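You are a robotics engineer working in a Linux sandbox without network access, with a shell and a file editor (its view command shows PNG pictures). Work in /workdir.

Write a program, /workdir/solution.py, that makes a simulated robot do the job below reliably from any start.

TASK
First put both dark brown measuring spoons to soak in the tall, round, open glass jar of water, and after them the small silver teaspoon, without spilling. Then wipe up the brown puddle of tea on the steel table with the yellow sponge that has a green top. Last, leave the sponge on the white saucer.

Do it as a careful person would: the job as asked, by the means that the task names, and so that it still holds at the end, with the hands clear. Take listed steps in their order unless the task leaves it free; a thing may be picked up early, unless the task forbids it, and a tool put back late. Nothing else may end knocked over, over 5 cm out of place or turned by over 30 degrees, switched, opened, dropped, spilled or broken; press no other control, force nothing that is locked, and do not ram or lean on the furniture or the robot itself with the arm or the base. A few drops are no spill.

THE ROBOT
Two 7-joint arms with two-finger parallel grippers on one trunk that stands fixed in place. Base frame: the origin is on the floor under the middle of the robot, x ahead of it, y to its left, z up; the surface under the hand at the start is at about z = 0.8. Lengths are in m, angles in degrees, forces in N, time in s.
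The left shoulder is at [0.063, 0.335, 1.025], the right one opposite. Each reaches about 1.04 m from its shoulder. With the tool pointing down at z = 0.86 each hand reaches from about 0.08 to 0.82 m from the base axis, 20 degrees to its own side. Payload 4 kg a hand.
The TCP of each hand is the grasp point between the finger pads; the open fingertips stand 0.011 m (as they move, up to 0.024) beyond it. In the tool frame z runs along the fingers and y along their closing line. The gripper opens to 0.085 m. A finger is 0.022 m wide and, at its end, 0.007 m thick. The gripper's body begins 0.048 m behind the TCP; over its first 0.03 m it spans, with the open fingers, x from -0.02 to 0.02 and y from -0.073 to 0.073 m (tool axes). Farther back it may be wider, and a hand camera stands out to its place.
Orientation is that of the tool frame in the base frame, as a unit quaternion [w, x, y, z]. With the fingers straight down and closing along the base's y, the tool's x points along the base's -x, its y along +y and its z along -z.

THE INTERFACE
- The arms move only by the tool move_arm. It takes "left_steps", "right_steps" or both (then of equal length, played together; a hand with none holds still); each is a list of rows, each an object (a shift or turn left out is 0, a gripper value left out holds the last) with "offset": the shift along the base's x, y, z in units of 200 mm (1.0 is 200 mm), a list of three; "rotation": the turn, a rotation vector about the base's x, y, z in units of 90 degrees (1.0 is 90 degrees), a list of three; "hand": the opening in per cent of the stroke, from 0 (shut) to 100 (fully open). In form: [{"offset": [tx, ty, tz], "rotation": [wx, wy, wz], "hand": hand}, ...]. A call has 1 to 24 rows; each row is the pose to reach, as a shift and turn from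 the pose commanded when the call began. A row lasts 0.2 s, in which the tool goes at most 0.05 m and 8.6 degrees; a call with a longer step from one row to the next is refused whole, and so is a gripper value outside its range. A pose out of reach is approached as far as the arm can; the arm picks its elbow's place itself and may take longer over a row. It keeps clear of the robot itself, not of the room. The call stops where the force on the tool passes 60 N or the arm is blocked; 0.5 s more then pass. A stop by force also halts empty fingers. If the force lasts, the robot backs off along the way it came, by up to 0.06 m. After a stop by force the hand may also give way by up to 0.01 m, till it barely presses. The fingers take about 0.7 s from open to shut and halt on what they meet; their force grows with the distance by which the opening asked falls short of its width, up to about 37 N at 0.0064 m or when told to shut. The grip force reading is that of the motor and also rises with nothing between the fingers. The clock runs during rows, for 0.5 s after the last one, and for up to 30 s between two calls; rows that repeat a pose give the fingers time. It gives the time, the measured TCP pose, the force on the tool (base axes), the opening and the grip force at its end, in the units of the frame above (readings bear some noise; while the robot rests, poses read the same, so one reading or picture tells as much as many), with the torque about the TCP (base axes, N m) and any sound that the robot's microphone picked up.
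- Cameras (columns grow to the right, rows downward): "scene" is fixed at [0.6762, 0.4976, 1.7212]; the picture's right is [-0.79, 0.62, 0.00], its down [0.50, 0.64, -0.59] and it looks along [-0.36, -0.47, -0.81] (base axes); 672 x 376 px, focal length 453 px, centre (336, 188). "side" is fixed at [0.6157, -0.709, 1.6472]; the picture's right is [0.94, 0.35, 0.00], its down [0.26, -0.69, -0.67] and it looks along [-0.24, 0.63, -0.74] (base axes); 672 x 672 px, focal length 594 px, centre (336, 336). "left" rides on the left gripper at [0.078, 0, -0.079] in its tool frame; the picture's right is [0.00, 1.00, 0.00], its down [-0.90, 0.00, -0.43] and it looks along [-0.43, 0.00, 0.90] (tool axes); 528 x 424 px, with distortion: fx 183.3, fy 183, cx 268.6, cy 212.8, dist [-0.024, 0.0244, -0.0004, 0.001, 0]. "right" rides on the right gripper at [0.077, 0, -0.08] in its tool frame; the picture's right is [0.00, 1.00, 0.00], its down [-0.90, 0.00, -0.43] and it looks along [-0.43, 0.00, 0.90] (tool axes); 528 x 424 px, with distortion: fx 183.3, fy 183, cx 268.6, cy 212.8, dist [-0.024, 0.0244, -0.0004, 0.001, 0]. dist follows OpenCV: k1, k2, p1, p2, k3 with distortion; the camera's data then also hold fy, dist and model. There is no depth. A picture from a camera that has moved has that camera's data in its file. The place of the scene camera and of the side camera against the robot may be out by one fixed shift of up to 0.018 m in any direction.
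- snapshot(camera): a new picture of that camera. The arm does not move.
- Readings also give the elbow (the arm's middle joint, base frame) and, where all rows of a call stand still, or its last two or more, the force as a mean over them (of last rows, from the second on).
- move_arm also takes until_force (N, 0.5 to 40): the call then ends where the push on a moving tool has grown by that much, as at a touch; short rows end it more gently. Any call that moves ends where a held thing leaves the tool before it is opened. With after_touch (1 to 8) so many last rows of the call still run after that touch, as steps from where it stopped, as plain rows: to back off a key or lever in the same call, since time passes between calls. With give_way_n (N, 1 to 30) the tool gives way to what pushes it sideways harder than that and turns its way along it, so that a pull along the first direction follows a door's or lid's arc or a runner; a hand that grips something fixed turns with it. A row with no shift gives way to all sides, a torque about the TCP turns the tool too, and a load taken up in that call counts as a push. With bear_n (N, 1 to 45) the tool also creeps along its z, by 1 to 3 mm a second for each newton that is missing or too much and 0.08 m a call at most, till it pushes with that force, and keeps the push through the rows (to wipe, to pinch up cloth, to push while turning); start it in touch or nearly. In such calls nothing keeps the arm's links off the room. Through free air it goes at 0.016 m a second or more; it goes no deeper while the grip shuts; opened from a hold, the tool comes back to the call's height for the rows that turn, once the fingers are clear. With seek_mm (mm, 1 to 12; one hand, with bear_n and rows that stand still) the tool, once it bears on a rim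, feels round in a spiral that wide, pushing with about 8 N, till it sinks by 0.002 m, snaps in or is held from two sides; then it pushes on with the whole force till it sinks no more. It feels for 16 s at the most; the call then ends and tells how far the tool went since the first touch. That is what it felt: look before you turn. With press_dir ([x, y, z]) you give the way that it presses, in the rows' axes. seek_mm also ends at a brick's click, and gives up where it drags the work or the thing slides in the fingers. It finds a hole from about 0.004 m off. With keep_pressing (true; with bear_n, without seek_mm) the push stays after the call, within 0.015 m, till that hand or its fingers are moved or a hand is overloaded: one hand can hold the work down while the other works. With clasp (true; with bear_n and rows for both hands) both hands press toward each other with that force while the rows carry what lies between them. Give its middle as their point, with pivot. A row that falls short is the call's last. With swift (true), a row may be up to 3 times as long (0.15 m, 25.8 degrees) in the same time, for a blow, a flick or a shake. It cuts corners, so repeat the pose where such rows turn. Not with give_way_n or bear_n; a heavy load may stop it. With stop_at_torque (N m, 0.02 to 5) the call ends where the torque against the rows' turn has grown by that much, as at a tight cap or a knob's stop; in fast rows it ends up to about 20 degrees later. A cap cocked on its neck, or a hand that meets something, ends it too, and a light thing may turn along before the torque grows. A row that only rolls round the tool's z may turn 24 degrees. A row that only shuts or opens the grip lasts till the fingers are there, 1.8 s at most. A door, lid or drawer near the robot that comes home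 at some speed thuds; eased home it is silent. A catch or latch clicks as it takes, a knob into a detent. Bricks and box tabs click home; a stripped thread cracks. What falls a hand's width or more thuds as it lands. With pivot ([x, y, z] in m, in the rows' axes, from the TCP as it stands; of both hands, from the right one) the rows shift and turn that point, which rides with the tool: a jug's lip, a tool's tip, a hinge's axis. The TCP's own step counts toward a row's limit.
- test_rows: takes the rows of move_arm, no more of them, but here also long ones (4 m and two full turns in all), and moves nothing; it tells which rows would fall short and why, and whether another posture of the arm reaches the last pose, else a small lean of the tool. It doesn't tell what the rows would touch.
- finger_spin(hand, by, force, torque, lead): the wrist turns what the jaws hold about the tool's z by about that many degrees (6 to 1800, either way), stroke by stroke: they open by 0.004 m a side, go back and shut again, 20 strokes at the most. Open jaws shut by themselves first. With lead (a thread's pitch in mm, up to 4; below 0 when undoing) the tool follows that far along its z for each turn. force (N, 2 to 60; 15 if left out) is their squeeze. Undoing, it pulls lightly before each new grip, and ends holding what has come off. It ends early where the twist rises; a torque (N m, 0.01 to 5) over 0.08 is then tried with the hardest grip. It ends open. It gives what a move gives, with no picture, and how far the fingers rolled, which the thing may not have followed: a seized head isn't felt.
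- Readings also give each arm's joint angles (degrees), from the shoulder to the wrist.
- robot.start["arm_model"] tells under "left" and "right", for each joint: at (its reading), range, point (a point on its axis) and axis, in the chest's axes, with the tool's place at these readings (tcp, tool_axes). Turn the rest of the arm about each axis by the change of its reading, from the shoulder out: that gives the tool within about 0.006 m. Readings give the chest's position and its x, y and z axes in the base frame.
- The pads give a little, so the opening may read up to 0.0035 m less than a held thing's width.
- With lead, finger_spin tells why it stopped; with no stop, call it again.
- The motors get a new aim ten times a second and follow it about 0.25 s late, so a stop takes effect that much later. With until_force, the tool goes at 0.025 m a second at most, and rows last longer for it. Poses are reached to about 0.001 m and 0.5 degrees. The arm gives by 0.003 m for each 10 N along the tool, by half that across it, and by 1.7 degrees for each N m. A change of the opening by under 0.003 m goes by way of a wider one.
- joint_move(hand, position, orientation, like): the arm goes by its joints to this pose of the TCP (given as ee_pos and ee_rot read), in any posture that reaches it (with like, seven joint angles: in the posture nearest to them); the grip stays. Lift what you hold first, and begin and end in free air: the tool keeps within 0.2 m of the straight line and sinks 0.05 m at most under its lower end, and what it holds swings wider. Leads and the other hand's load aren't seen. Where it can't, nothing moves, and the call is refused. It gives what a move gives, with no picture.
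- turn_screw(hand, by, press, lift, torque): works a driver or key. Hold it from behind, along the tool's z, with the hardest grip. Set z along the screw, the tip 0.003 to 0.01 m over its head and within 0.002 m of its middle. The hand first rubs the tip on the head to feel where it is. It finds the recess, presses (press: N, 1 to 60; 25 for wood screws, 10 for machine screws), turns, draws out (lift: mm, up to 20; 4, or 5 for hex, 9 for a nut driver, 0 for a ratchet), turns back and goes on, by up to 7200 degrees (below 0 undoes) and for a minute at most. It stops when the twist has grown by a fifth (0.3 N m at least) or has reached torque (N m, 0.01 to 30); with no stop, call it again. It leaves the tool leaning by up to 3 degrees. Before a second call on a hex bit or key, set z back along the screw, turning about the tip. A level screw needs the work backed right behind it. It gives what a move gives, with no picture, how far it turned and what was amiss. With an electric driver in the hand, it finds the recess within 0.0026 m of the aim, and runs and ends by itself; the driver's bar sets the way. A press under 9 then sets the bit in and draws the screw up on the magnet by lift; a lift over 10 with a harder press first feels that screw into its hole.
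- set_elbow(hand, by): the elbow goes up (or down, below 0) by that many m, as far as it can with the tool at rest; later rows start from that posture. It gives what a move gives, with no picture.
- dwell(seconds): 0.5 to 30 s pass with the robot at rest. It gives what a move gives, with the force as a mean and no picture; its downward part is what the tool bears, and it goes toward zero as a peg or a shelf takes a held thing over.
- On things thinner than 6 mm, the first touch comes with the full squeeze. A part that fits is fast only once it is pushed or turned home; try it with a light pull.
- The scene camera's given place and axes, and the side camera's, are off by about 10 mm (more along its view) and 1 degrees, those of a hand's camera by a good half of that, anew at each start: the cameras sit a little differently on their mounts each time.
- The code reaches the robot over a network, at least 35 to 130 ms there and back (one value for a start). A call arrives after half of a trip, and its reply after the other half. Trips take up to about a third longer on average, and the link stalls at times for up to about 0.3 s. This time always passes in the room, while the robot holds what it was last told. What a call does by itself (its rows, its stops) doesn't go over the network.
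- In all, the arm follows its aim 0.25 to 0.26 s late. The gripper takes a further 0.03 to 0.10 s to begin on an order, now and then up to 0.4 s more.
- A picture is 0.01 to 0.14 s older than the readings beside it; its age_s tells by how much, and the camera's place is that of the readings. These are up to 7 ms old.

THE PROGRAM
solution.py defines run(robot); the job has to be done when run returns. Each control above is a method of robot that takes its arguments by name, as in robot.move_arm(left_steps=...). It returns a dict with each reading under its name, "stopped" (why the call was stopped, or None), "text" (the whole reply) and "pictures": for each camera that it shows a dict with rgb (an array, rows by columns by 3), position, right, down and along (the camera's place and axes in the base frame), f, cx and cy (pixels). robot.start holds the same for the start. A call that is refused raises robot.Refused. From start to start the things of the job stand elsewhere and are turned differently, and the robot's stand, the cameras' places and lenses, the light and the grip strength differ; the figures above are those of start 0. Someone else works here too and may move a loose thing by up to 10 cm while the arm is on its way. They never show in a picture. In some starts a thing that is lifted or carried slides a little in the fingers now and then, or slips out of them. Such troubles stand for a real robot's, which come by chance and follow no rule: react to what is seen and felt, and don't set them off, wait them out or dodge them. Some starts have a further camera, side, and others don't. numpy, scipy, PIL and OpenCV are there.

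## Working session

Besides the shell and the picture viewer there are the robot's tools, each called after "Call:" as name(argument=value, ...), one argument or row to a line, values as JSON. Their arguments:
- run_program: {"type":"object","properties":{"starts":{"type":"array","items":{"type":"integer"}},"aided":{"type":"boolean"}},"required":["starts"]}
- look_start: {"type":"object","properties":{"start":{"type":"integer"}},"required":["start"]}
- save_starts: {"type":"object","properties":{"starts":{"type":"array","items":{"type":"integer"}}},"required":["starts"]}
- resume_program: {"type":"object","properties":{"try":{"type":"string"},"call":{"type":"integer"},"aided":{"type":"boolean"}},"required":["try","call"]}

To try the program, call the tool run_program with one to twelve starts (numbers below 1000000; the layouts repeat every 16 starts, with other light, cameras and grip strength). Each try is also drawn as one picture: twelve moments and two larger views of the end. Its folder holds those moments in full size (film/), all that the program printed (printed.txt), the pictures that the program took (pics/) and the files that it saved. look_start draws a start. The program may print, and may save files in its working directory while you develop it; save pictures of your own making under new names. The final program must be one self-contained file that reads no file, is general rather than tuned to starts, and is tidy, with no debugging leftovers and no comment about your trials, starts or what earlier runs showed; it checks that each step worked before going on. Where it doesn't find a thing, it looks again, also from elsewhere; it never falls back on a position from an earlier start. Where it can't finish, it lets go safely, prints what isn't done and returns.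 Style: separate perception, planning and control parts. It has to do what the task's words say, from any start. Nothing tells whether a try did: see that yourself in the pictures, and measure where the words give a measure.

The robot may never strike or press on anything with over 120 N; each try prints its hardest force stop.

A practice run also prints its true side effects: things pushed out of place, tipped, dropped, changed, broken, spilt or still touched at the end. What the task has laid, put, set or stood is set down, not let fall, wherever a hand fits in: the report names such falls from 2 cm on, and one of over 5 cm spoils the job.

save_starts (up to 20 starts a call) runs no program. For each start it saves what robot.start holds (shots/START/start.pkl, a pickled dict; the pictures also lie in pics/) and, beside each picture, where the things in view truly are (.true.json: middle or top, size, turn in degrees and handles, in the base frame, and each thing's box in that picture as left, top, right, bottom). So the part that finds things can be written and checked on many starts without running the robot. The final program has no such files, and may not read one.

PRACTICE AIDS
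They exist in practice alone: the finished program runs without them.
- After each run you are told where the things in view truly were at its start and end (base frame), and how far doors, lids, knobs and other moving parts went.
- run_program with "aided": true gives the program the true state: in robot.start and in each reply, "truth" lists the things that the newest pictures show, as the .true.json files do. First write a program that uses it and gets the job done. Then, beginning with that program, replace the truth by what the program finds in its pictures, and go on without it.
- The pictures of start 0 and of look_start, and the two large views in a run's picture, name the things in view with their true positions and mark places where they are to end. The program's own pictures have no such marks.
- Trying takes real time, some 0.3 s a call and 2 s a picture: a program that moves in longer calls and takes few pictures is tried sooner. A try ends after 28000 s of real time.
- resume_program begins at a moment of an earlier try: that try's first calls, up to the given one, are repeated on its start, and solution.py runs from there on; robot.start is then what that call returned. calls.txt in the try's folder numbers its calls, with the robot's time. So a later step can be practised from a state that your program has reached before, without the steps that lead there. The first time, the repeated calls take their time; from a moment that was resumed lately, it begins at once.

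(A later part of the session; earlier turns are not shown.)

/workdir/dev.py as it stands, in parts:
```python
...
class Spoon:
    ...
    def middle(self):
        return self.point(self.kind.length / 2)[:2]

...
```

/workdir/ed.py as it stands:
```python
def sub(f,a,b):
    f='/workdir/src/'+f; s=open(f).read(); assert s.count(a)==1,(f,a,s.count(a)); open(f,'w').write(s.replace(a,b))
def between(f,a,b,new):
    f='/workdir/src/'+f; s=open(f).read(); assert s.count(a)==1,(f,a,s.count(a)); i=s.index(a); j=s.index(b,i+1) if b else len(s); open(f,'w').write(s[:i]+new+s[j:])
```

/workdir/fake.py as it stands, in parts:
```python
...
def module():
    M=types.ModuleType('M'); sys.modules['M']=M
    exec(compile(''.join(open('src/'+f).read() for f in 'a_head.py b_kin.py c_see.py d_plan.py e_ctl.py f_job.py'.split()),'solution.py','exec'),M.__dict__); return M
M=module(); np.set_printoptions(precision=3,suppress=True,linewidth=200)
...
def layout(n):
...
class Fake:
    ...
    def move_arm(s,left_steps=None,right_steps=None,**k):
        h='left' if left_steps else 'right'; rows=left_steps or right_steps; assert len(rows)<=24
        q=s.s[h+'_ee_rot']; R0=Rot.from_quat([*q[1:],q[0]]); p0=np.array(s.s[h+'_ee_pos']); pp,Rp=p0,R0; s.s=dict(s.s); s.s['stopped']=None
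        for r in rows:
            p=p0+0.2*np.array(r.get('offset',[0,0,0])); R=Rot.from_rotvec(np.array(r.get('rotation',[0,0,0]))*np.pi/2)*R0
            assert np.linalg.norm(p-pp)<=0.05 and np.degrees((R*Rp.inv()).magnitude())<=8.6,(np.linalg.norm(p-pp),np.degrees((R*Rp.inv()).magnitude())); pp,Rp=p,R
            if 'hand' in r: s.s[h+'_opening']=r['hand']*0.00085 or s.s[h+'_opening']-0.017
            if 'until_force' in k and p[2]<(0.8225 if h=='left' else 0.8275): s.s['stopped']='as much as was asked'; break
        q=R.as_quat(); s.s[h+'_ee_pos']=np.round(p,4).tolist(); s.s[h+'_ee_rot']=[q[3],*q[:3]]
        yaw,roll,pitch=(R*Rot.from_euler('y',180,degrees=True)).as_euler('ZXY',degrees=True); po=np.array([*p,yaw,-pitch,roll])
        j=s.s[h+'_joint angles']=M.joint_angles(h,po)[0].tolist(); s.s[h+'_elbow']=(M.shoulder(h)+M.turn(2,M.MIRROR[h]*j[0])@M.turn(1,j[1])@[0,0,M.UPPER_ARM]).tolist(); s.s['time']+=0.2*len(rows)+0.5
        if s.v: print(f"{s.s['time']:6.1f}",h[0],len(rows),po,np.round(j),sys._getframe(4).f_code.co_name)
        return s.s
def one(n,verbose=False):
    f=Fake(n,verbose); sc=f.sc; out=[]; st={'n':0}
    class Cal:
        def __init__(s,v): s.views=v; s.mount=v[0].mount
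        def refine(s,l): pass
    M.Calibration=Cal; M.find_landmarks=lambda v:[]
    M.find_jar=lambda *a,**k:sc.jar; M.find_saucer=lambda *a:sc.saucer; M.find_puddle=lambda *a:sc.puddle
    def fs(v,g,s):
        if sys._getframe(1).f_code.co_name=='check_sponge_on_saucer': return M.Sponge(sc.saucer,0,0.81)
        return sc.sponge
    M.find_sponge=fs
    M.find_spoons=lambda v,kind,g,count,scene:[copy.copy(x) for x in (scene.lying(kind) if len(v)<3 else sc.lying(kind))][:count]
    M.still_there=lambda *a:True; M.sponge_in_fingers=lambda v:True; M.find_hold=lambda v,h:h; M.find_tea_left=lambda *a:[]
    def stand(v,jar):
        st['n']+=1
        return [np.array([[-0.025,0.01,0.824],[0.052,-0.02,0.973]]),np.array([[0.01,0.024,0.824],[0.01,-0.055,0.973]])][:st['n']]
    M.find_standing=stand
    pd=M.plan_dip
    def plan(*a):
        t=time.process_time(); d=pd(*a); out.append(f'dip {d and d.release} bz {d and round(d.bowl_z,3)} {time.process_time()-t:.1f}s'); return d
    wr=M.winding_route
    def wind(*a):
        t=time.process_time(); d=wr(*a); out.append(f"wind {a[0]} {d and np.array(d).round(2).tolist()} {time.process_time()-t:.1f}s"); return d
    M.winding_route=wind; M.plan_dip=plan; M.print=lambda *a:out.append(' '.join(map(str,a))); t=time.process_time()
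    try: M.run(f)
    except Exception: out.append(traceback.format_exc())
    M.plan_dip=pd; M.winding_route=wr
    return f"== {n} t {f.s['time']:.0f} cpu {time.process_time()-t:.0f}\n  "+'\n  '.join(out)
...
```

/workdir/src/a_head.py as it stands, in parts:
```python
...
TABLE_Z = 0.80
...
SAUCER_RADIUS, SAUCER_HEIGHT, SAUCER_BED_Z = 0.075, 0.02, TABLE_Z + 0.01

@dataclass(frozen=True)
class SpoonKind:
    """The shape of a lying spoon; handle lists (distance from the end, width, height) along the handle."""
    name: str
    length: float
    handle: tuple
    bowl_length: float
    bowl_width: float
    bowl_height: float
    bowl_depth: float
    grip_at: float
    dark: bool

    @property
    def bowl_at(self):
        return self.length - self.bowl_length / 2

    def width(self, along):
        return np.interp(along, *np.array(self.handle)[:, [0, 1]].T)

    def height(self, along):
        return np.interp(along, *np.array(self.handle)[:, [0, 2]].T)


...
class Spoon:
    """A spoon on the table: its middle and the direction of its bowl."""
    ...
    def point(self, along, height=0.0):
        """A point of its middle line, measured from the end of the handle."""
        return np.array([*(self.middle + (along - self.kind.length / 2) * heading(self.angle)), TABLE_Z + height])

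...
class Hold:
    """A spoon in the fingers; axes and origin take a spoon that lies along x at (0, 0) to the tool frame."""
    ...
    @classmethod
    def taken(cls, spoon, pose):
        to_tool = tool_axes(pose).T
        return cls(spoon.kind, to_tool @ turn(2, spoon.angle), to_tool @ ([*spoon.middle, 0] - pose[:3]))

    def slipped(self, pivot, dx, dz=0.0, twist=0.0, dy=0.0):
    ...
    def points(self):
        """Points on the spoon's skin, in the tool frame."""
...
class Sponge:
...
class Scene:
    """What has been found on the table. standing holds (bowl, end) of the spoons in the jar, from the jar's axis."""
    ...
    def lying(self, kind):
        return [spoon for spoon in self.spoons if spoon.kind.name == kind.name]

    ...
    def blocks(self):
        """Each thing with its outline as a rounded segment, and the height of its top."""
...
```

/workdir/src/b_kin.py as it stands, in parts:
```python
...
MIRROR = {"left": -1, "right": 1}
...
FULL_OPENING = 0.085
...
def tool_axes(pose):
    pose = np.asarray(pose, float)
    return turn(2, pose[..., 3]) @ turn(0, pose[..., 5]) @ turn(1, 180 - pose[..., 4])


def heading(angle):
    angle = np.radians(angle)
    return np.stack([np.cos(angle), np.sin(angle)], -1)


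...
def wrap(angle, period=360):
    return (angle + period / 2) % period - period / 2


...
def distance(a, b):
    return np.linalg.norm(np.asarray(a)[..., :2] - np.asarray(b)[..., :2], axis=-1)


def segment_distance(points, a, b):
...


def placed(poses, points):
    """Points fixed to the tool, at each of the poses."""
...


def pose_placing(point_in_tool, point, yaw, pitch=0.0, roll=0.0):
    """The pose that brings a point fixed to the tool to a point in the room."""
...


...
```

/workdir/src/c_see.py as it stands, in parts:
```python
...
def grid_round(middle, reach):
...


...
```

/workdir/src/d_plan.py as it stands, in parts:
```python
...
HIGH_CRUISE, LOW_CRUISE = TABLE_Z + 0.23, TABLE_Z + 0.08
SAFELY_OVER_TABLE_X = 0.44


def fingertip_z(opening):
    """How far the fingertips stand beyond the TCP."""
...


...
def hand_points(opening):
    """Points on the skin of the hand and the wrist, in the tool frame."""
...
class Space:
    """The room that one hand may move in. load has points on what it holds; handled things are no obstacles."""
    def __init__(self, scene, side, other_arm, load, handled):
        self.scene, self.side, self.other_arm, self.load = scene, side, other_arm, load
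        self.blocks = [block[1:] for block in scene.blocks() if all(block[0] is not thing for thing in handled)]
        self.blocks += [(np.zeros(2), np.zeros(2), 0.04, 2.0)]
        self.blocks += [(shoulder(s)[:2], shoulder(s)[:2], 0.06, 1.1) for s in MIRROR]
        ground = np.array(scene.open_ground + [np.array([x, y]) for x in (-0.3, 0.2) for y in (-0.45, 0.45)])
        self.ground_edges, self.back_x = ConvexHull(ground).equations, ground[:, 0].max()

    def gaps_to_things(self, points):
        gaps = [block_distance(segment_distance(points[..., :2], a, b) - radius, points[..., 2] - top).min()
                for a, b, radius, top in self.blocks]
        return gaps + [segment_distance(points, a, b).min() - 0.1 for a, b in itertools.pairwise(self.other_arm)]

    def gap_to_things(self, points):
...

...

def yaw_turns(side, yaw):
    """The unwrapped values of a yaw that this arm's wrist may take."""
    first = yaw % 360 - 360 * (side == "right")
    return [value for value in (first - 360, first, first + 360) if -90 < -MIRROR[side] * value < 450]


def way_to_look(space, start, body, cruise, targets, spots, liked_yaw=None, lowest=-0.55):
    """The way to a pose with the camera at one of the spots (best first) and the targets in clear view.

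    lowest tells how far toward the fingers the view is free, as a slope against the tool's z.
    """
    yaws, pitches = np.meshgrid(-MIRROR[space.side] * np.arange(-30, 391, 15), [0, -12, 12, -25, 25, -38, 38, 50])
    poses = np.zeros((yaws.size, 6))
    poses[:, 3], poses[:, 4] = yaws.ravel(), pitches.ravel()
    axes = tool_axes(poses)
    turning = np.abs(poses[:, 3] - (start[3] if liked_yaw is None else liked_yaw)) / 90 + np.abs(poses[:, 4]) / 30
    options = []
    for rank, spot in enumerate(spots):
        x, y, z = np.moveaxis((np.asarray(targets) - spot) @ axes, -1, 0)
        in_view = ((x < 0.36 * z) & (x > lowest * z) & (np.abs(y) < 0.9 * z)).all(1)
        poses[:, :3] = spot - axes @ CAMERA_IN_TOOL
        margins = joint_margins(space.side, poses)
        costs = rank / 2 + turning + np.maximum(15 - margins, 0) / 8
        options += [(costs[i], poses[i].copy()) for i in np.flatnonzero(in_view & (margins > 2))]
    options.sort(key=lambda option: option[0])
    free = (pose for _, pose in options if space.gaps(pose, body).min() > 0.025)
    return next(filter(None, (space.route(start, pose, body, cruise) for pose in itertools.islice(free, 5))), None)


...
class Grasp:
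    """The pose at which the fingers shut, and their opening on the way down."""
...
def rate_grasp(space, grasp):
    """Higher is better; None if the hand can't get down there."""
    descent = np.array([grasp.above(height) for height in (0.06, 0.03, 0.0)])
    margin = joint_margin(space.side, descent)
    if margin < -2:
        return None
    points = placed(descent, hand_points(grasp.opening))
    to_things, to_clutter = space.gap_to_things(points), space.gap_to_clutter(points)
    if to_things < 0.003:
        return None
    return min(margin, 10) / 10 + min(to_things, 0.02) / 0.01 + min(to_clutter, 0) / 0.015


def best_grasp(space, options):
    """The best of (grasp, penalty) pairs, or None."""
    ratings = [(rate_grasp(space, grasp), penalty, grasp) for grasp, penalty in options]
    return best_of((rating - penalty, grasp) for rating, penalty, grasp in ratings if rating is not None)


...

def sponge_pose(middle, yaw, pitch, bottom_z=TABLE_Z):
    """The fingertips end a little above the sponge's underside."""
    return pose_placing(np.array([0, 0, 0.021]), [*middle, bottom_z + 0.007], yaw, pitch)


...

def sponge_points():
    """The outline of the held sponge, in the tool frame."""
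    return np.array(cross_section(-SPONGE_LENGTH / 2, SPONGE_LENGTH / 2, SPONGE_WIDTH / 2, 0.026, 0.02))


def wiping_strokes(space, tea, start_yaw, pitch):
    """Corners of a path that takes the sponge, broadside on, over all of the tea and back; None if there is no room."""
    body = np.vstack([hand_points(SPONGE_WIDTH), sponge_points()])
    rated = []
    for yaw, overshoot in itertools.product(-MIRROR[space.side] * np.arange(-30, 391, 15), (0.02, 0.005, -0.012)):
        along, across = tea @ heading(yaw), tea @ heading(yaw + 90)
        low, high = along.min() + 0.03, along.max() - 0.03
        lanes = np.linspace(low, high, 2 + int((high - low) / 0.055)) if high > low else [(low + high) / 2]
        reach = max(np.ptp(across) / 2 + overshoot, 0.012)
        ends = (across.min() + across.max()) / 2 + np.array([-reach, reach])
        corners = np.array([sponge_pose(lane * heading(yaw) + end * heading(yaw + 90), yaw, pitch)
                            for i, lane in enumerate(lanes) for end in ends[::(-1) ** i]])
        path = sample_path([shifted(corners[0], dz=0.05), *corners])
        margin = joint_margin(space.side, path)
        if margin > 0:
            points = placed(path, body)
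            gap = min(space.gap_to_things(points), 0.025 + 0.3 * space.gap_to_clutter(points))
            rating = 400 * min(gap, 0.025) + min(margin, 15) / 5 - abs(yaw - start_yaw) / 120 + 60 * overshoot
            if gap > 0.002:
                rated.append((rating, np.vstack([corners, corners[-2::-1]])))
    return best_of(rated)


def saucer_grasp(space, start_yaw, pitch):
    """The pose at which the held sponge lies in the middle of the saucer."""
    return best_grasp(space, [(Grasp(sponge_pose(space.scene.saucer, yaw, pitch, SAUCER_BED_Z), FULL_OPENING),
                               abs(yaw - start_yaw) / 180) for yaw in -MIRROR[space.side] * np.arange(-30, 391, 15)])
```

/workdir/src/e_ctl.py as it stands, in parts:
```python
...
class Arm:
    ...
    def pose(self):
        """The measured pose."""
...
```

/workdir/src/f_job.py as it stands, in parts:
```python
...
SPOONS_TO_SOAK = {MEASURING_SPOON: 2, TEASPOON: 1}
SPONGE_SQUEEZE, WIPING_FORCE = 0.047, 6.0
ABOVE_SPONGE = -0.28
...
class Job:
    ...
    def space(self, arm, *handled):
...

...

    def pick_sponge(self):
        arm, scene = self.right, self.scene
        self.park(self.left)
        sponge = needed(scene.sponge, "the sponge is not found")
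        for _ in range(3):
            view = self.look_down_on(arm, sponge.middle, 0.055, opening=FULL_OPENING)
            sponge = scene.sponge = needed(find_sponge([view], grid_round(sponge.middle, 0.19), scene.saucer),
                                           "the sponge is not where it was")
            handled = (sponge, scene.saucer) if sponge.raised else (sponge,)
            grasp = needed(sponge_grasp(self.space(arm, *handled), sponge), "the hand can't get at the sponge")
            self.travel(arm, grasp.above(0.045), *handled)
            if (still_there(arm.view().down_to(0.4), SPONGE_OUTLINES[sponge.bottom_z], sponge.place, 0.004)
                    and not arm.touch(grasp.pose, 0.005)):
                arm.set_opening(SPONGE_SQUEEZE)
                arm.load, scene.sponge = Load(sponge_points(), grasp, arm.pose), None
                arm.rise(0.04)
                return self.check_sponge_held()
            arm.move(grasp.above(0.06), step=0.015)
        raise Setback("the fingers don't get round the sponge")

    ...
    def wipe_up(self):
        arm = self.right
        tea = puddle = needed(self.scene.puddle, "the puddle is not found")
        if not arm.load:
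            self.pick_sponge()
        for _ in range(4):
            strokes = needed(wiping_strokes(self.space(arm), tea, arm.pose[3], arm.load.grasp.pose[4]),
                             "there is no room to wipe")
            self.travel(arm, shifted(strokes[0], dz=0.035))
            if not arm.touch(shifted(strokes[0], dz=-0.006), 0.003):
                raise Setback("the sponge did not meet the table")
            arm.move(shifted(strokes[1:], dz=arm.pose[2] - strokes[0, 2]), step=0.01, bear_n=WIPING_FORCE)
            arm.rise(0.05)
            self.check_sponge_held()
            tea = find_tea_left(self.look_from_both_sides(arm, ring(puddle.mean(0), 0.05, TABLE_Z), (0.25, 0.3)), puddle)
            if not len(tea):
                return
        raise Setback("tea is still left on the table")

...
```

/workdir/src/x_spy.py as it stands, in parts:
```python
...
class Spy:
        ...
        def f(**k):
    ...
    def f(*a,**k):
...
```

View /workdir/v/a.png

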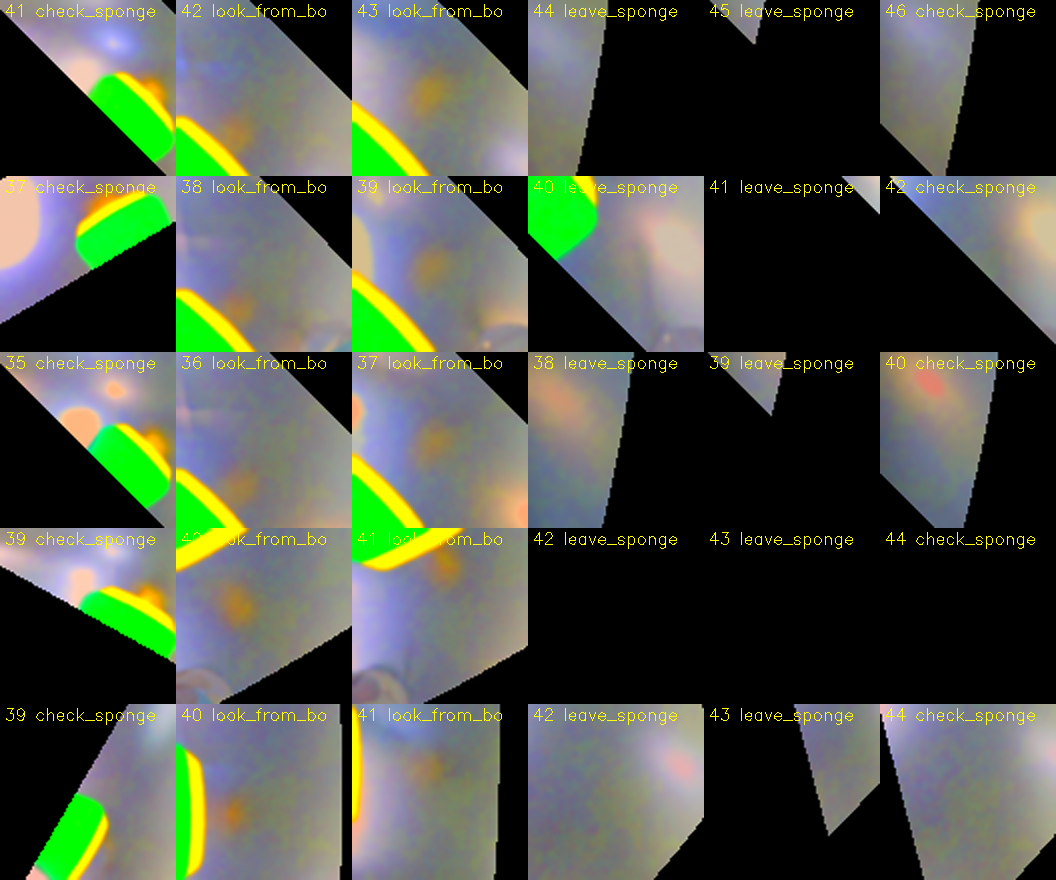

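```bash
cd /workdir && sed -i 's/M.find_jar=lambda \*a,\*\*k:sc.jar/M.find_jar=lambda *a:sc.jar/' fake.py && python - <<'EOF'
import fake,numpy as np
for n in range(16):
    sc=fake.layout(n); m=sorted(sc.lying(fake.M.MEASURING_SPOON),key=lambda s:-s.middle[1]); off=np.round((m[0].middle-[0.423,0.199])/0.05)*0.05
    t=sc.lying(fake.M.TEASPOON)
    print(n,off,'jar',sc.jar-off,'tea',t[0].middle-off if t else None,'sponge',sc.sponge.middle-off,'saucer',sc.saucer-off,'pud',sc.puddle.mean(0)-off)
EOF
```

```text
0 [-0.05  0.  ] jar [0.736 0.18 ] tea [0.371 0.294] sponge [ 0.348 -0.138] saucer [ 0.432 -0.373] pud [ 0.639 -0.127]
1 [-0.05  0.  ] jar [ 0.552 -0.013] tea [0.442 0.393] sponge [0.563 0.152] saucer [ 0.488 -0.464] pud [ 0.638 -0.126]
2 [-0.  0.] jar [0.726 0.331] tea [0.416 0.455] sponge [ 0.348 -0.073] saucer [ 0.375 -0.381] pud [ 0.639 -0.126]
3 [-0.   -0.05] jar [0.695 0.279] tea [0.461 0.515] sponge [0.466 0.018] saucer [ 0.444 -0.178] pud [ 0.64  -0.127]
4 [0.05 0.05] jar [0.55 0.  ] tea [0.373 0.32 ] sponge [0.343 0.008] saucer [ 0.406 -0.252] pud [ 0.638 -0.125]
5 [ 0.   -0.05] jar [0.539 0.333] tea [0.376 0.326] sponge [ 0.417 -0.006] saucer [ 0.418 -0.365] pud [ 0.639 -0.127]
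6 [-0.05  0.  ] jar [0.669 0.288] tea [0.352 0.382] sponge [ 0.332 -0.172] saucer [ 0.364 -0.344] pud [ 0.639 -0.127]
7 [ 0.05 -0.05] jar [0.755 0.25 ] tea [0.408 0.364] sponge [ 0.382 -0.103] saucer [ 0.471 -0.385] pud [ 0.64  -0.128]
8 [0. 0.] jar [0.742 0.368] tea [0.361 0.323] sponge [0.459 0.033] saucer [ 0.488 -0.26 ] pud [ 0.639 -0.127]
9 [0.   0.05] jar [0.651 0.3  ] tea [0.371 0.327] sponge [ 0.416 -0.015] saucer [ 0.641 -0.343] pud [ 0.639 -0.128]
10 [0. 0.] jar [0.581 0.08 ] tea [0.434 0.432] sponge [0.365 0.003] saucer [ 0.526 -0.405] pud [ 0.639 -0.126]
11 [ 0.   -0.05] jar [0.677 0.012] tea [0.4  0.29] sponge [ 0.485 -0.121] saucer [ 0.65  -0.286] pud [ 0.636 -0.125]
12 [0. 0.] jar [0.628 0.034] tea [0.469 0.539] sponge [ 0.46  -0.012] saucer [ 0.523 -0.381] pud [ 0.64  -0.127]
13 [ 0.05 -0.05] jar [0.681 0.302] tea [0.395 0.501] sponge [0.578 0.   ] saucer [ 0.516 -0.366] pud [ 0.59  -0.077]
14 [0. 0.] jar [0.729 0.08 ] tea [0.403 0.536] sponge [ 0.346 -0.058] saucer [ 0.438 -0.348] pud [ 0.64  -0.127]
15 [-0.  0.] jar [ 0.727 -0.009] tea [0.36  0.411] sponge [ 0.34  -0.252] saucer [ 0.643 -0.326] pud [ 0.64  -0.127]
```

```bash
cd /workdir && cat > fake2.py <<'EOF'
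import fake,numpy as np,sys,itertools
M=fake.M; base=fake.layout
def rand(n):
    r=np.random.default_rng(n); off=r.choice([-0.05,0,0.05],2)
    U=lambda x0,x1,y0,y1: np.array([r.uniform(x0,x1),r.uniform(y0,y1)])+off
    while True:
        sc=M.Scene(); sc.spoons=[M.Spoon(M.MEASURING_SPOON,np.array([0.422,0.199])+off,0.),M.Spoon(M.MEASURING_SPOON,np.array([0.419,0.128])+off,0.),M.Spoon(M.TEASPOON,U(0.33,0.55,0.25,0.58),r.uniform(-180,180))]
        sc.jar=U(0.5,0.79,-0.06,0.42); sc.sponge=M.Sponge(U(0.32,0.62,-0.3,0.19),r.uniform(0,180),0.8); sc.saucer=U(0.35,0.69,-0.5,-0.14)
        pud=np.array([0.639,-0.127])+off; g=M.grid_round(pud,0.04); sc.puddle=g[M.distance(g,pud)<0.04]
        B=list(sc.blocks())+[(0,pud,pud,0.04,0)]
        if all(a[0] is b[0] or M.segment_distance(np.linspace(a[1],a[2],20),b[1],b[2]).min()-a[3]-b[3]>0.015 for a,b in itertools.combinations(B,2)): return sc
class F(fake.Fake):
    def __init__(s,n,v):
        fake.layout=lambda k:rand(n); super().__init__(n%16,v)
Base=fake.Fake; fake.Fake=F
def one(n):
    o=fake.one(n); sc=rand(n)
    if 'Setback' in o or 'Trace' in o: o+=f"\n  L jar {sc.jar} tea {sc.spoons[2].place} m {sc.spoons[0].middle} sponge {sc.sponge.place} saucer {sc.saucer}"
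    return o
if __name__=='__main__':
    a=[int(x) for x in sys.argv[1:]]
    if len(a)==1: print(fake.one(a[0],True))
    else:
        from multiprocessing import Pool
        for o in Pool(2).imap(one,range(*a) if len(a)==2 else a): print(o,flush=True)
EOF
export OMP_NUM_THREADS=1 OPENBLAS_NUM_THREADS=1; timeout 560 python fake2.py 100 200 > /tmp/f2.txt; grep -c "job is done" /tmp/f2.txt; grep -c == /tmp/f2.txt; grep -v -E "^  (dip|wind)" /tmp/f2.txt | uniq -c | grep -B1 -E "Setb|Not|Trace| L " | cut -c1-200
```

```text
90
100
      1 == 115 t 616 cpu 19
      7   Setback: there is no room to wipe.
      1   Setback: the sponge is not found.
      1   Not done: wipe up the tea.
      1   L jar [ 0.754 -0.006] tea [  0.419   0.596 -81.931] m [0.422 0.249] sponge [0.321 0.039 4.933] saucer [ 0.656 -0.36 ]
--
      1 == 119 t 579 cpu 19
      7   Setback: there is no room to wipe.
      1   Setback: the sponge is not found.
      1   Not done: wipe up the tea.
      1   L jar [0.719 0.001] tea [   0.491    0.57  -128.32 ] m [0.422 0.249] sponge [  0.489  -0.242 100.785] saucer [ 0.682 -0.401]
--
      1 == 127 t 579 cpu 9
     14   Setback: the hand can't get at the sponge.
      1   Not done: wipe up the tea; leave the sponge on the saucer.
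      1   L jar [0.592 0.171] tea [  0.376   0.299 147.621] m [0.422 0.149] sponge [ 0.608  0.049 48.241] saucer [ 0.366 -0.22 ]
--
      1 == 132 t 737 cpu 15
     14   Setback: the hand can't get at the teaspoon.
      1   Not done: put all the spoons to soak.
      1   L jar [ 0.723 -0.012] tea [  0.593   0.268 175.237] m [0.472 0.149] sponge [  0.598  -0.25  171.149] saucer [ 0.402 -0.277]
      1 == 133 t 597 cpu 11
     14   Setback: the hand can't get at the sponge.
      1   Not done: wipe up the tea; leave the sponge on the saucer.
      1   L jar [0.673 0.104] tea [ 0.443  0.419 27.443] m [0.422 0.249] sponge [  0.567   0.178 103.391] saucer [ 0.556 -0.179]
--
      1 == 137 t 628 cpu 14
     14   Setback: the hand can't get at the teaspoon.
      1   Not done: put all the spoons to soak.
      1   L jar [0.566 0.367] tea [ 0.527  0.452 32.977] m [0.422 0.249] sponge [  0.329  -0.246 176.096] saucer [ 0.374 -0.399]
--
      1 == 144 t 608 cpu 30
      7   Setback: there is no room to wipe.
      1   Setback: the sponge is not found.
      1   Not done: wipe up the tea.
      1   L jar [0.536 0.025] tea [   0.293    0.399 -146.836] m [0.372 0.249] sponge [ 0.552  0.154 89.369] saucer [ 0.352 -0.384]
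--
      1 == 159 t 614 cpu 16
     14   Setback: the hand can't get at the sponge.
      1   Not done: wipe up the tea; leave the sponge on the saucer.
      1   L jar [0.837 0.174] tea [  0.507   0.419 -75.695] m [0.472 0.249] sponge [ 0.67   0.196 29.111] saucer [ 0.515 -0.414]
--
      1 == 169 t 610 cpu 13
     14   Setback: the hand can't get at the sponge.
      1   Not done: wipe up the tea; leave the sponge on the saucer.
      1   L jar [0.635 0.307] tea [  0.449   0.421 -31.403] m [0.472 0.199] sponge [ 0.64   0.179 17.282] saucer [ 0.522 -0.18 ]
--
      1 == 174 t 545 cpu 16
      7   Setback: there is no room to wipe.
      1   Setback: the sponge is not found.
      1   Not done: wipe up the tea.
      1   L jar [0.555 0.005] tea [  0.394   0.471 119.663] m [0.422 0.249] sponge [ 0.387 -0.024 51.569] saucer [ 0.54  -0.253]
```

```bash
cd /workdir && cp -r src src_bak2 && python - <<'EOF'
from ed import *
sub('a_head.py','''    @property
    def end(self):
        return self.point(0, self.kind.height(0))
''','''    def turned_to(self, angle):
        """The same spoon, turned about the place where it is gripped."""
        lever = self.kind.length / 2 - self.kind.grip_at
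        return Spoon(self.kind, self.middle + lever * (heading(angle) - heading(self.angle)), angle)

    @property
    def end(self):
        return self.point(0, self.kind.height(0))
''')
sub('a_head.py','''    def taken(cls, spoon, pose):
        to_tool = tool_axes(pose).T
''','''    def taken(cls, spoon, pose):
        """The pads turn the handle into line as they shut."""
        spoon, to_tool = spoon.turned_to(pose[3] - 180), tool_axes(pose).T
''')
between('d_plan.py','def best_grasp(','@dataclass\nclass Dip','''def best_grasp(space, options, usable=lambda grasp: True):
    """The best usable one of (grasp, penalty) pairs, or None."""
    best, best_rating = None, -np.inf
    for grasp, penalty in sorted(options, key=lambda option: option[1]):
        if TOP_GRASP_RATING - penalty <= best_rating:
            break
        rating = rate_grasp(space, grasp)
        if rating is not None and rating - penalty > best_rating and usable(grasp):
            best, best_rating = grasp, rating - penalty
    return best


def both_ways(*sizes):
    return [0] + [sign * size for size in sizes for sign in (-1, 1)]


def tip_lift(pitch, roll, opening):
    """How far the middle between the fingertips lies above their lowest corner."""
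    return np.abs(np.sin(np.radians([pitch, roll]))) @ [FINGER_WIDTH / 2, opening / 2 + 0.0075]


def spoon_grasp(space, spoon):
    """Fingers on both edges of the handle, their tips on the table, the bowl under the camera.

    Where the hand doesn't fit upright and in line with the handle, it comes skewed or slanted.
    """
    along, options = spoon.kind.grip_at, []
    for skew, pitch, roll in itertools.product(both_ways(12, 24, 40), both_ways(10, 20), both_ways(8, 16)):
        opening = spoon.kind.width(along) + 0.017 + FINGER_WIDTH * abs(np.tan(np.radians(skew)))
        tips = spoon.point(along, tip_lift(pitch, roll, opening))
        penalty = abs(skew) / 12 + abs(pitch) / 5 + abs(roll) / 3
        options += [(Grasp(pose_placing([0, 0, fingertip_z(opening)], tips, yaw, pitch, roll), opening), penalty)
                    for yaw in yaw_turns(space.side, spoon.angle + 180 + skew)]

    def room_to_turn(grasp):
        turned = Hold.taken(spoon, grasp.pose).points()
        return abs(wrap(grasp.pose[3] - 180 - spoon.angle)) < 1 or space.gap_to_things(placed(grasp.pose, turned)) > 0

    return best_grasp(space, options, room_to_turn)


''')
sub('d_plan.py','SAFELY_OVER_TABLE_X = 0.44\n','SAFELY_OVER_TABLE_X = 0.44\nFINGER_WIDTH = 0.022\nTOP_GRASP_RATING = 3\n')
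sub('d_plan.py','"""Higher is better; None if the hand can\'t get down there."""','"""Up to TOP_GRASP_RATING; None if the hand can\'t get down there."""')
between('d_plan.py','def sponge_pose(','def sponge_points','''def sponge_pose(middle, yaw, pitch, roll=0, bottom_z=TABLE_Z):
    """The fingertips end a little above the sponge's underside."""
    tips = [*middle, bottom_z + 0.007 + 0.7 * tip_lift(pitch, roll, SPONGE_SQUEEZE)]
    return pose_placing([0, 0, fingertip_z(SPONGE_SQUEEZE)], tips, yaw, pitch, roll)


def sponge_grasp(space, sponge, tea):
    """Across the sponge's width, at a slant that also lets it get at the tea and onto the saucer."""
    @functools.cache
    def suits(pitch):
        return ((tea is None or wiping_strokes(space, tea, 0, pitch) is not None)
                and (space.scene.saucer is None or saucer_grasp(space.handling(space.scene.saucer), 0, pitch) is not None))

    bottom_z = SAUCER_BED_Z + 0.005 if sponge.raised else TABLE_Z
    options = [(Grasp(sponge_pose(sponge.middle, yaw, pitch, roll, bottom_z), FULL_OPENING),
                abs(skew) / 12 + abs(pitch) / 6 + abs(roll) / 4)
               for flip, skew, pitch, roll in itertools.product((0, 180), both_ways(18), both_ways(12, 24), both_ways(8, 16))
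               for yaw in yaw_turns(space.side, sponge.angle + flip + skew)]
    return best_grasp(space, options, lambda grasp: suits(grasp.pose[4]))


''')
sub('d_plan.py','sponge_pose(space.scene.saucer, yaw, pitch, SAUCER_BED_Z)','sponge_pose(space.scene.saucer, yaw, pitch, 0, SAUCER_BED_Z)')
sub('d_plan.py','''        self.scene, self.side, self.other_arm, self.load = scene, side, other_arm, load
''','''        self.scene, self.side, self.other_arm, self.load, self.handled = scene, side, other_arm, load, handled
''')
sub('d_plan.py','''    def gaps_to_things(self, points):''','''    def handling(self, thing):
        return Space(self.scene, self.side, self.other_arm, self.load, (*self.handled, thing))

    def gaps_to_things(self, points):''')
sub('d_plan.py','if gap > 0.002:','if gap > 0.007:')
sub('d_plan.py','TOP_GRASP_RATING = 3\n','TOP_GRASP_RATING = 3\nSPONGE_SQUEEZE = 0.047\n')
sub('f_job.py','SPONGE_SQUEEZE, WIPING_FORCE = 0.047, 6.0','WIPING_FORCE = 6.0')
sub('f_job.py','def pick_sponge(self):','def pick_sponge(self, tea=None):')
sub('f_job.py','sponge_grasp(self.space(arm, *handled), sponge)','sponge_grasp(self.space(arm, *handled), sponge, tea)')
sub('f_job.py','''            self.pick_sponge()
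        for _ in range(4):''','''            self.pick_sponge(tea)
        for _ in range(4):''')
s=open('fake.py').read()
s=s.replace("    wr=M.winding_route\n","""    wr=M.winding_route; sg,pg=M.spoon_grasp,M.sponge_grasp
    def spg(sp,x):
        g=sg(sp,x)
        if g and (abs(M.wrap(g.pose[3]-180-x.angle))>1 or g.pose[4:].any()): out.append(f'odd {x.kind.name} skew {M.wrap(g.pose[3]-180-x.angle):.0f} {g.pose[4:]}')
        return g
    def pgg(sp,x,tea):
        t=time.process_time(); g=pg(sp,x,tea)
        if g and (abs(M.wrap(g.pose[3]-x.angle,180))>1 or g.pose[4:].any()): out.append(f'odd sponge skew {M.wrap(g.pose[3]-x.angle,180):.0f} {g.pose[4:]} {time.process_time()-t:.1f}s')
        return g
    M.spoon_grasp,M.sponge_grasp=spg,pgg
""").replace("M.plan_dip=pd; M.winding_route=wr","M.plan_dip=pd; M.winding_route=wr; M.spoon_grasp,M.sponge_grasp=sg,pg")
s=s.replace("p[2]<(0.8225 if h=='left' else 0.8275)","(M.placed(np.array([*p,0,0,0]),np.zeros((1,3)))[0,0]+R.apply(M.hand_points(s.s[h+'_opening'] if h=='left' else 0.047)[:6]))[:,2].min()<(-0.0005+0.8 if h=='left' else 0.8055)")
open('fake.py','w').write(s)
EOF
export OMP_NUM_THREADS=1 OPENBLAS_NUM_THREADS=1; python fake.py | grep -v -E "^  (dip|wind|The job)" | tr '\n' ' '; echo; timeout 400 python fake2.py 115 119 127 132 133 137 144 159 169 174 | grep -v -E "^  (dip|wind)"  | uniq -c | cut -c1-200
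```

```text
== 0 t 227 cpu 8 == 1 t 224 cpu 11 == 2 t 244 cpu 9 == 3 t 236 cpu 8 == 4 t 217 cpu 9 == 5 t 822 cpu 22   odd teaspoon skew 12 [0. 0.]   Setback: the fingers missed the teaspoon.   odd teaspoon skew 12 [0. 0.]   Setback: the fingers missed the teaspoon.   odd teaspoon skew 12 [0. 0.]   Setback: the fingers missed the teaspoon.   odd teaspoon skew 12 [0. 0.]   Setback: the fingers missed the teaspoon.   odd teaspoon skew 12 [0. 0.]   Setback: the fingers missed the teaspoon.   odd teaspoon skew 12 [0. 0.]   Setback: the fingers missed the teaspoon.   odd teaspoon skew 12 [0. 0.]   Setback: the fingers missed the teaspoon.   odd teaspoon skew 12 [0. 0.]   Setback: the fingers missed the teaspoon.   odd teaspoon skew 12 [0. 0.]   Setback: the fingers missed the teaspoon.   odd teaspoon skew 12 [0. 0.]   Setback: the fingers missed the teaspoon.   odd teaspoon skew 12 [0. 0.]   Setback: the fingers missed the teaspoon.   odd teaspoon skew 12 [0. 0.]   Setback: the fingers missed the teaspoon.   odd teaspoon skew 12 [0. 0.]   Setback: the fingers missed the teaspoon.   odd teaspoon skew 12 [0. 0.]   Setback: the fingers missed the teaspoon.   Not done: put all the spoons to soak. == 6 t 236 cpu 10 == 7 t 233 cpu 11 == 8 t 234 cpu 11 == 9 t 234 cpu 10 == 10 t 219 cpu 10 == 11 t 222 cpu 12 == 12 t 220 cpu 12 == 13 t 230 cpu 11 == 14 t 226 cpu 11 == 15 t 840 cpu 20   odd teaspoon skew 12 [0. 0.]   Setback: the fingers missed the teaspoon.   odd teaspoon skew 12 [0. 0.]   Setback: the fingers missed the teaspoon.   odd teaspoon skew 12 [0. 0.]   Setback: the fingers missed the teaspoon.   odd teaspoon skew 12 [0. 0.]   Setback: the fingers missed the teaspoon.   odd teaspoon skew 12 [0. 0.]   Setback: the fingers missed the teaspoon.   odd teaspoon skew 12 [0. 0.]   Setback: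 the fingers missed the teaspoon.   odd teaspoon skew 12 [0. 0.]   Setback: the fingers missed the teaspoon.   odd teaspoon skew 12 [0. 0.]   Setback: the fingers missed the teaspoon.   odd teaspoon skew 12 [0. 0.]   Setback: the fingers missed the teaspoon.   odd teaspoon skew 12 [0. 0.]   Setback: the fingers missed the teaspoon.   odd teaspoon skew 12 [0. 0.]   Setback: the fingers missed the teaspoon.   odd teaspoon skew 12 [0. 0.]   Setback: the fingers missed the teaspoon.   odd teaspoon skew 12 [0. 0.]   Setback: the fingers missed the teaspoon.   odd teaspoon skew 12 [0. 0.]   Setback: the fingers missed the teaspoon.   Not done: put all the spoons to soak. 
      1 == 115 t 248 cpu 8
      1   odd sponge skew 0 [12.  0.] 1.9s
      1   The job is done.
      1 == 119 t 1000 cpu 58
      1   odd teaspoon skew 12 [0. 0.]
      1   Setback: the fingers missed the teaspoon.
      1   odd teaspoon skew 12 [0. 0.]
      1   Setback: the fingers missed the teaspoon.
      1   odd teaspoon skew 12 [0. 0.]
      1   Setback: the fingers missed the teaspoon.
      1   odd teaspoon skew 12 [0. 0.]
      1   Setback: the fingers missed the teaspoon.
      1   odd teaspoon skew 12 [0. 0.]
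      1   Setback: the fingers missed the teaspoon.
      1   odd teaspoon skew 12 [0. 0.]
      1   Setback: the fingers missed the teaspoon.
      1   odd teaspoon skew 12 [0. 0.]
      1   Setback: the fingers missed the teaspoon.
      1   odd teaspoon skew 12 [0. 0.]
      1   Setback: the fingers missed the teaspoon.
      1   odd teaspoon skew 12 [0. 0.]
      1   Setback: the fingers missed the teaspoon.
      1   odd teaspoon skew 12 [0. 0.]
      1   Setback: the fingers missed the teaspoon.
      1   odd teaspoon skew 12 [0. 0.]
      1   Setback: the fingers missed the teaspoon.
      1   odd teaspoon skew 12 [0. 0.]
      1   Setback: the fingers missed the teaspoon.
      1   odd teaspoon skew 12 [0. 0.]
      1   Setback: the fingers missed the teaspoon.
      1   odd teaspoon skew 12 [0. 0.]
      1   Setback: the fingers missed the teaspoon.
      7   Setback: the hand can't get at the sponge.
      1   Not done: put all the spoons to soak; wipe up the tea.
      1   L jar [0.719 0.001] tea [   0.491    0.57  -128.32 ] m [0.422 0.249] sponge [  0.489  -0.242 100.785] saucer [ 0.682 -0.401]
      1 == 127 t 227 cpu 8
      1   odd sponge skew 18 [0. 0.] 0.9s
      1   The job is done.
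      1 == 132 t 964 cpu 19
      1   odd teaspoon skew 24 [0. 0.]
      1   Setback: the fingers missed the teaspoon.
      1   odd teaspoon skew 24 [0. 0.]
      1   Setback: the fingers missed the teaspoon.
      1   odd teaspoon skew 24 [0. 0.]
      1   Setback: the fingers missed the teaspoon.
      1   odd teaspoon skew 24 [0. 0.]
      1   Setback: the fingers missed the teaspoon.
      1   odd teaspoon skew 24 [0. 0.]
      1   Setback: the fingers missed the teaspoon.
      1   odd teaspoon skew 24 [0. 0.]
      1   Setback: the fingers missed the teaspoon.
      1   odd teaspoon skew 24 [0. 0.]
      1   Setback: the fingers missed the teaspoon.
      1   odd teaspoon skew 24 [0. 0.]
      1   Setback: the fingers missed the teaspoon.
      1   odd teaspoon skew 24 [0. 0.]
      1   Setback: the fingers missed the teaspoon.
      1   odd teaspoon skew 24 [0. 0.]
      1   Setback: the fingers missed the teaspoon.
      1   odd teaspoon skew 24 [0. 0.]
      1   Setback: the fingers missed the teaspoon.
      1   odd teaspoon skew 24 [0. 0.]
      1   Setback: the fingers missed the teaspoon.
      1   odd teaspoon skew 24 [0. 0.]
      1   Setback: the fingers missed the teaspoon.
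      1   odd teaspoon skew 24 [0. 0.]
      1   Setback: the fingers missed the teaspoon.
      1   Not done: put all the spoons to soak.
      1   L jar [ 0.723 -0.012] tea [  0.593   0.268 175.237] m [0.472 0.149] sponge [  0.598  -0.25  171.149] saucer [ 0.402 -0.277]
      1 == 133 t 415 cpu 43
      7   Setback: the hand can't get at the sponge.
      1   odd sponge skew 0 [0. 8.] 0.1s
      1   Not done: wipe up the tea.
      1   L jar [0.673 0.104] tea [ 0.443  0.419 27.443] m [0.422 0.249] sponge [  0.567   0.178 103.391] saucer [ 0.556 -0.179]
      1 == 137 t 832 cpu 31
      1   odd teaspoon skew 40 [20.  0.]
      1   Setback: the fingers missed the teaspoon.
      1   odd teaspoon skew 40 [20.  0.]
      1   Setback: the fingers missed the teaspoon.
      1   odd teaspoon skew 40 [20.  0.]
      1   Setback: the fingers missed the teaspoon.
      1   odd teaspoon skew 40 [20.  0.]
      1   Setback: the fingers missed the teaspoon.
      1   odd teaspoon skew 40 [20.  0.]
      1   Setback: the fingers missed the teaspoon.
      1   odd teaspoon skew 40 [20.  0.]
      1   Setback: the fingers missed the teaspoon.
      1   odd teaspoon skew 40 [20.  0.]
      1   Setback: the fingers missed the teaspoon.
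      1   odd teaspoon skew 40 [20.  0.]
      1   Setback: the fingers missed the teaspoon.
      1   odd teaspoon skew 40 [20.  0.]
      1   Setback: the fingers missed the teaspoon.
      1   odd teaspoon skew 40 [20.  0.]
      1   Setback: the fingers missed the teaspoon.
      1   odd teaspoon skew 40 [20.  0.]
      1   Setback: the fingers missed the teaspoon.
      1   odd teaspoon skew 40 [20.  0.]
      1   Setback: the fingers missed the teaspoon.
      1   odd teaspoon skew 40 [20.  0.]
      1   Setback: the fingers missed the teaspoon.
      1   odd teaspoon skew 40 [20.  0.]
      1   Setback: the fingers missed the teaspoon.
      1   Not done: put all the spoons to soak.
      1   L jar [0.566 0.367] tea [ 0.527  0.452 32.977] m [0.422 0.249] sponge [  0.329  -0.246 176.096] saucer [ 0.374 -0.399]
      1 == 144 t 1045 cpu 67
      1   odd teaspoon skew 12 [0. 0.]
      1   Setback: the fingers missed the teaspoon.
      1   odd teaspoon skew 12 [0. 0.]
      1   Setback: the fingers missed the teaspoon.
      1   odd teaspoon skew 12 [0. 0.]
      1   Setback: the fingers missed the teaspoon.
      1   odd teaspoon skew 12 [0. 0.]
      1   Setback: the fingers missed the teaspoon.
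      1   odd teaspoon skew 12 [0. 0.]
      1   Setback: the fingers missed the teaspoon.
      1   odd teaspoon skew 12 [0. 0.]
      1   Setback: the fingers missed the teaspoon.
      1   odd teaspoon skew 12 [0. 0.]
      1   Setback: the fingers missed the teaspoon.
      1   odd teaspoon skew 12 [0. 0.]
      1   Setback: the fingers missed the teaspoon.
      1   odd teaspoon skew 12 [0. 0.]
      1   Setback: the fingers missed the teaspoon.
      1   odd teaspoon skew 12 [0. 0.]
      1   Setback: the fingers missed the teaspoon.
      1   odd teaspoon skew 12 [0. 0.]
      1   Setback: the fingers missed the teaspoon.
      1   odd teaspoon skew 12 [0. 0.]
      1   Setback: the fingers missed the teaspoon.
      1   odd teaspoon skew 12 [0. 0.]
      1   Setback: the fingers missed the teaspoon.
      1   odd teaspoon skew 12 [0. 0.]
      1   Setback: the fingers missed the teaspoon.
      7   Setback: the hand can't get at the sponge.
      1   Not done: put all the spoons to soak; wipe up the tea.
      1   L jar [0.536 0.025] tea [   0.293    0.399 -146.836] m [0.372 0.249] sponge [ 0.552  0.154 89.369] saucer [ 0.352 -0.384]
      1 == 159 t 241 cpu 10
      1   odd sponge skew 0 [-24.   0.] 0.8s
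      1   The job is done.
      1 == 169 t 228 cpu 10
      1   odd sponge skew 18 [-12.   0.] 0.8s
      1   The job is done.
      1 == 174 t 395 cpu 44
      7   Setback: the hand can't get at the sponge.
      1   Not done: wipe up the tea.
      1   L jar [0.555 0.005] tea [  0.394   0.471 119.663] m [0.422 0.249] sponge [ 0.387 -0.024 51.569] saucer [ 0.54  -0.253]
```

```bash
cd /workdir && python - <<'EOF'
from ed import *
sub('d_plan.py','''    for yaw, overshoot in itertools.product(-MIRROR[space.side] * np.arange(-30, 391, 15), (0.02, 0.005, -0.012)):
        along, across = tea @ heading(yaw), tea @ heading(yaw + 90)
        low, high = along.min() + 0.03, along.max() - 0.03
''','''    for yaw, overshoot in itertools.product(all_yaws(space.side), (0.02, 0.005, -0.012, -0.027)):
        along, across = tea @ heading(yaw), tea @ heading(yaw + 90)
        inset = 0.03 if overshoot > 0 else 0.043
        low, high = along.min() + inset, along.max() - inset
''')
sub('d_plan.py','abs(yaw - start_yaw) / 180) for yaw in -MIRROR[space.side] * np.arange(-30, 391, 15)])','abs(yaw - start_yaw) / 180) for yaw in all_yaws(space.side)])')
sub('d_plan.py','np.meshgrid(-MIRROR[space.side] * np.arange(-30, 391, 15), [0,','np.meshgrid(all_yaws(space.side), [0,')
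sub('d_plan.py','def yaw_turns(side, yaw):','''def all_yaws(side):
    return -MIRROR[side] * np.arange(-30, 391, 15)


def yaw_turns(side, yaw):''')
s=open('fake.py').read()
s=s.replace("r['hand']*0.00085 or s.s[h+'_opening']-0.017","r['hand']*0.00085 or s.width").replace("        g=sg(sp,x)\n","        g=sg(sp,x); f.width=x.kind.width(x.kind.grip_at)\n")
open('fake.py','w').write(s)
EOF
export OMP_NUM_THREADS=1 OPENBLAS_NUM_THREADS=1; python fake.py 5 15 | grep -v -E "^  (dip|wind)" | uniq -c| tr '\n' ' '; echo; timeout 450 python fake2.py 115 119 127 132 133 137 144 159 169 174 | grep -v -E "^  (dip|wind)"  | awk '/==/{delete s} !s[$0]++' | cut -c1-200
```

```text
      1 == 5 t 234 cpu 10       1   odd teaspoon skew 12 [0. 0.]       1   The job is done.       1 == 15 t 234 cpu 10       1   odd teaspoon skew 12 [0. 0.]       1   The job is done. 
== 115 t 229 cpu 9
  The job is done.
== 119 t 225 cpu 10
  odd teaspoon skew 12 [0. 0.]
  odd sponge skew 0 [12.  0.] 2.5s
  The job is done.
== 127 t 227 cpu 8
  odd sponge skew 18 [0. 0.] 1.0s
  The job is done.
== 132 t 227 cpu 9
  odd teaspoon skew 24 [0. 0.]
  The job is done.
== 133 t 215 cpu 10
  odd sponge skew 0 [0. 8.] 1.2s
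  The job is done.
== 137 t 231 cpu 10
  odd teaspoon skew 40 [20.  0.]
  The job is done.
== 144 t 710 cpu 70
  odd teaspoon skew 12 [0. 0.]
  odd sponge skew 18 [12.  8.] 2.4s
  odd sponge skew 18 [12.  8.] 2.1s
  odd sponge skew 18 [12.  8.] 2.0s
  Setback: the fingers don't get round the sponge.
  odd sponge skew 18 [12.  8.] 1.8s
  odd sponge skew 18 [12.  8.] 2.5s
  odd sponge skew 18 [12.  8.] 2.9s
  odd sponge skew 18 [12.  8.] 2.2s
  odd sponge skew 18 [12.  8.] 1.5s
  odd sponge skew 18 [12.  8.] 1.6s
  odd sponge skew 18 [12.  8.] 1.9s
  odd sponge skew 18 [12.  8.] 2.7s
  Not done: wipe up the tea.
  L jar [0.536 0.025] tea [   0.293    0.399 -146.836] m [0.372 0.249] sponge [ 0.552  0.154 89.369] saucer [ 0.352 -0.384]
== 159 t 241 cpu 9
  odd sponge skew 0 [-24.   0.] 0.9s
  The job is done.
== 169 t 224 cpu 7
  odd sponge skew 18 [-12.   0.] 0.7s
  The job is done.
== 174 t 209 cpu 10
  odd sponge skew 0 [12.  0.] 2.3s
  The job is done.
```

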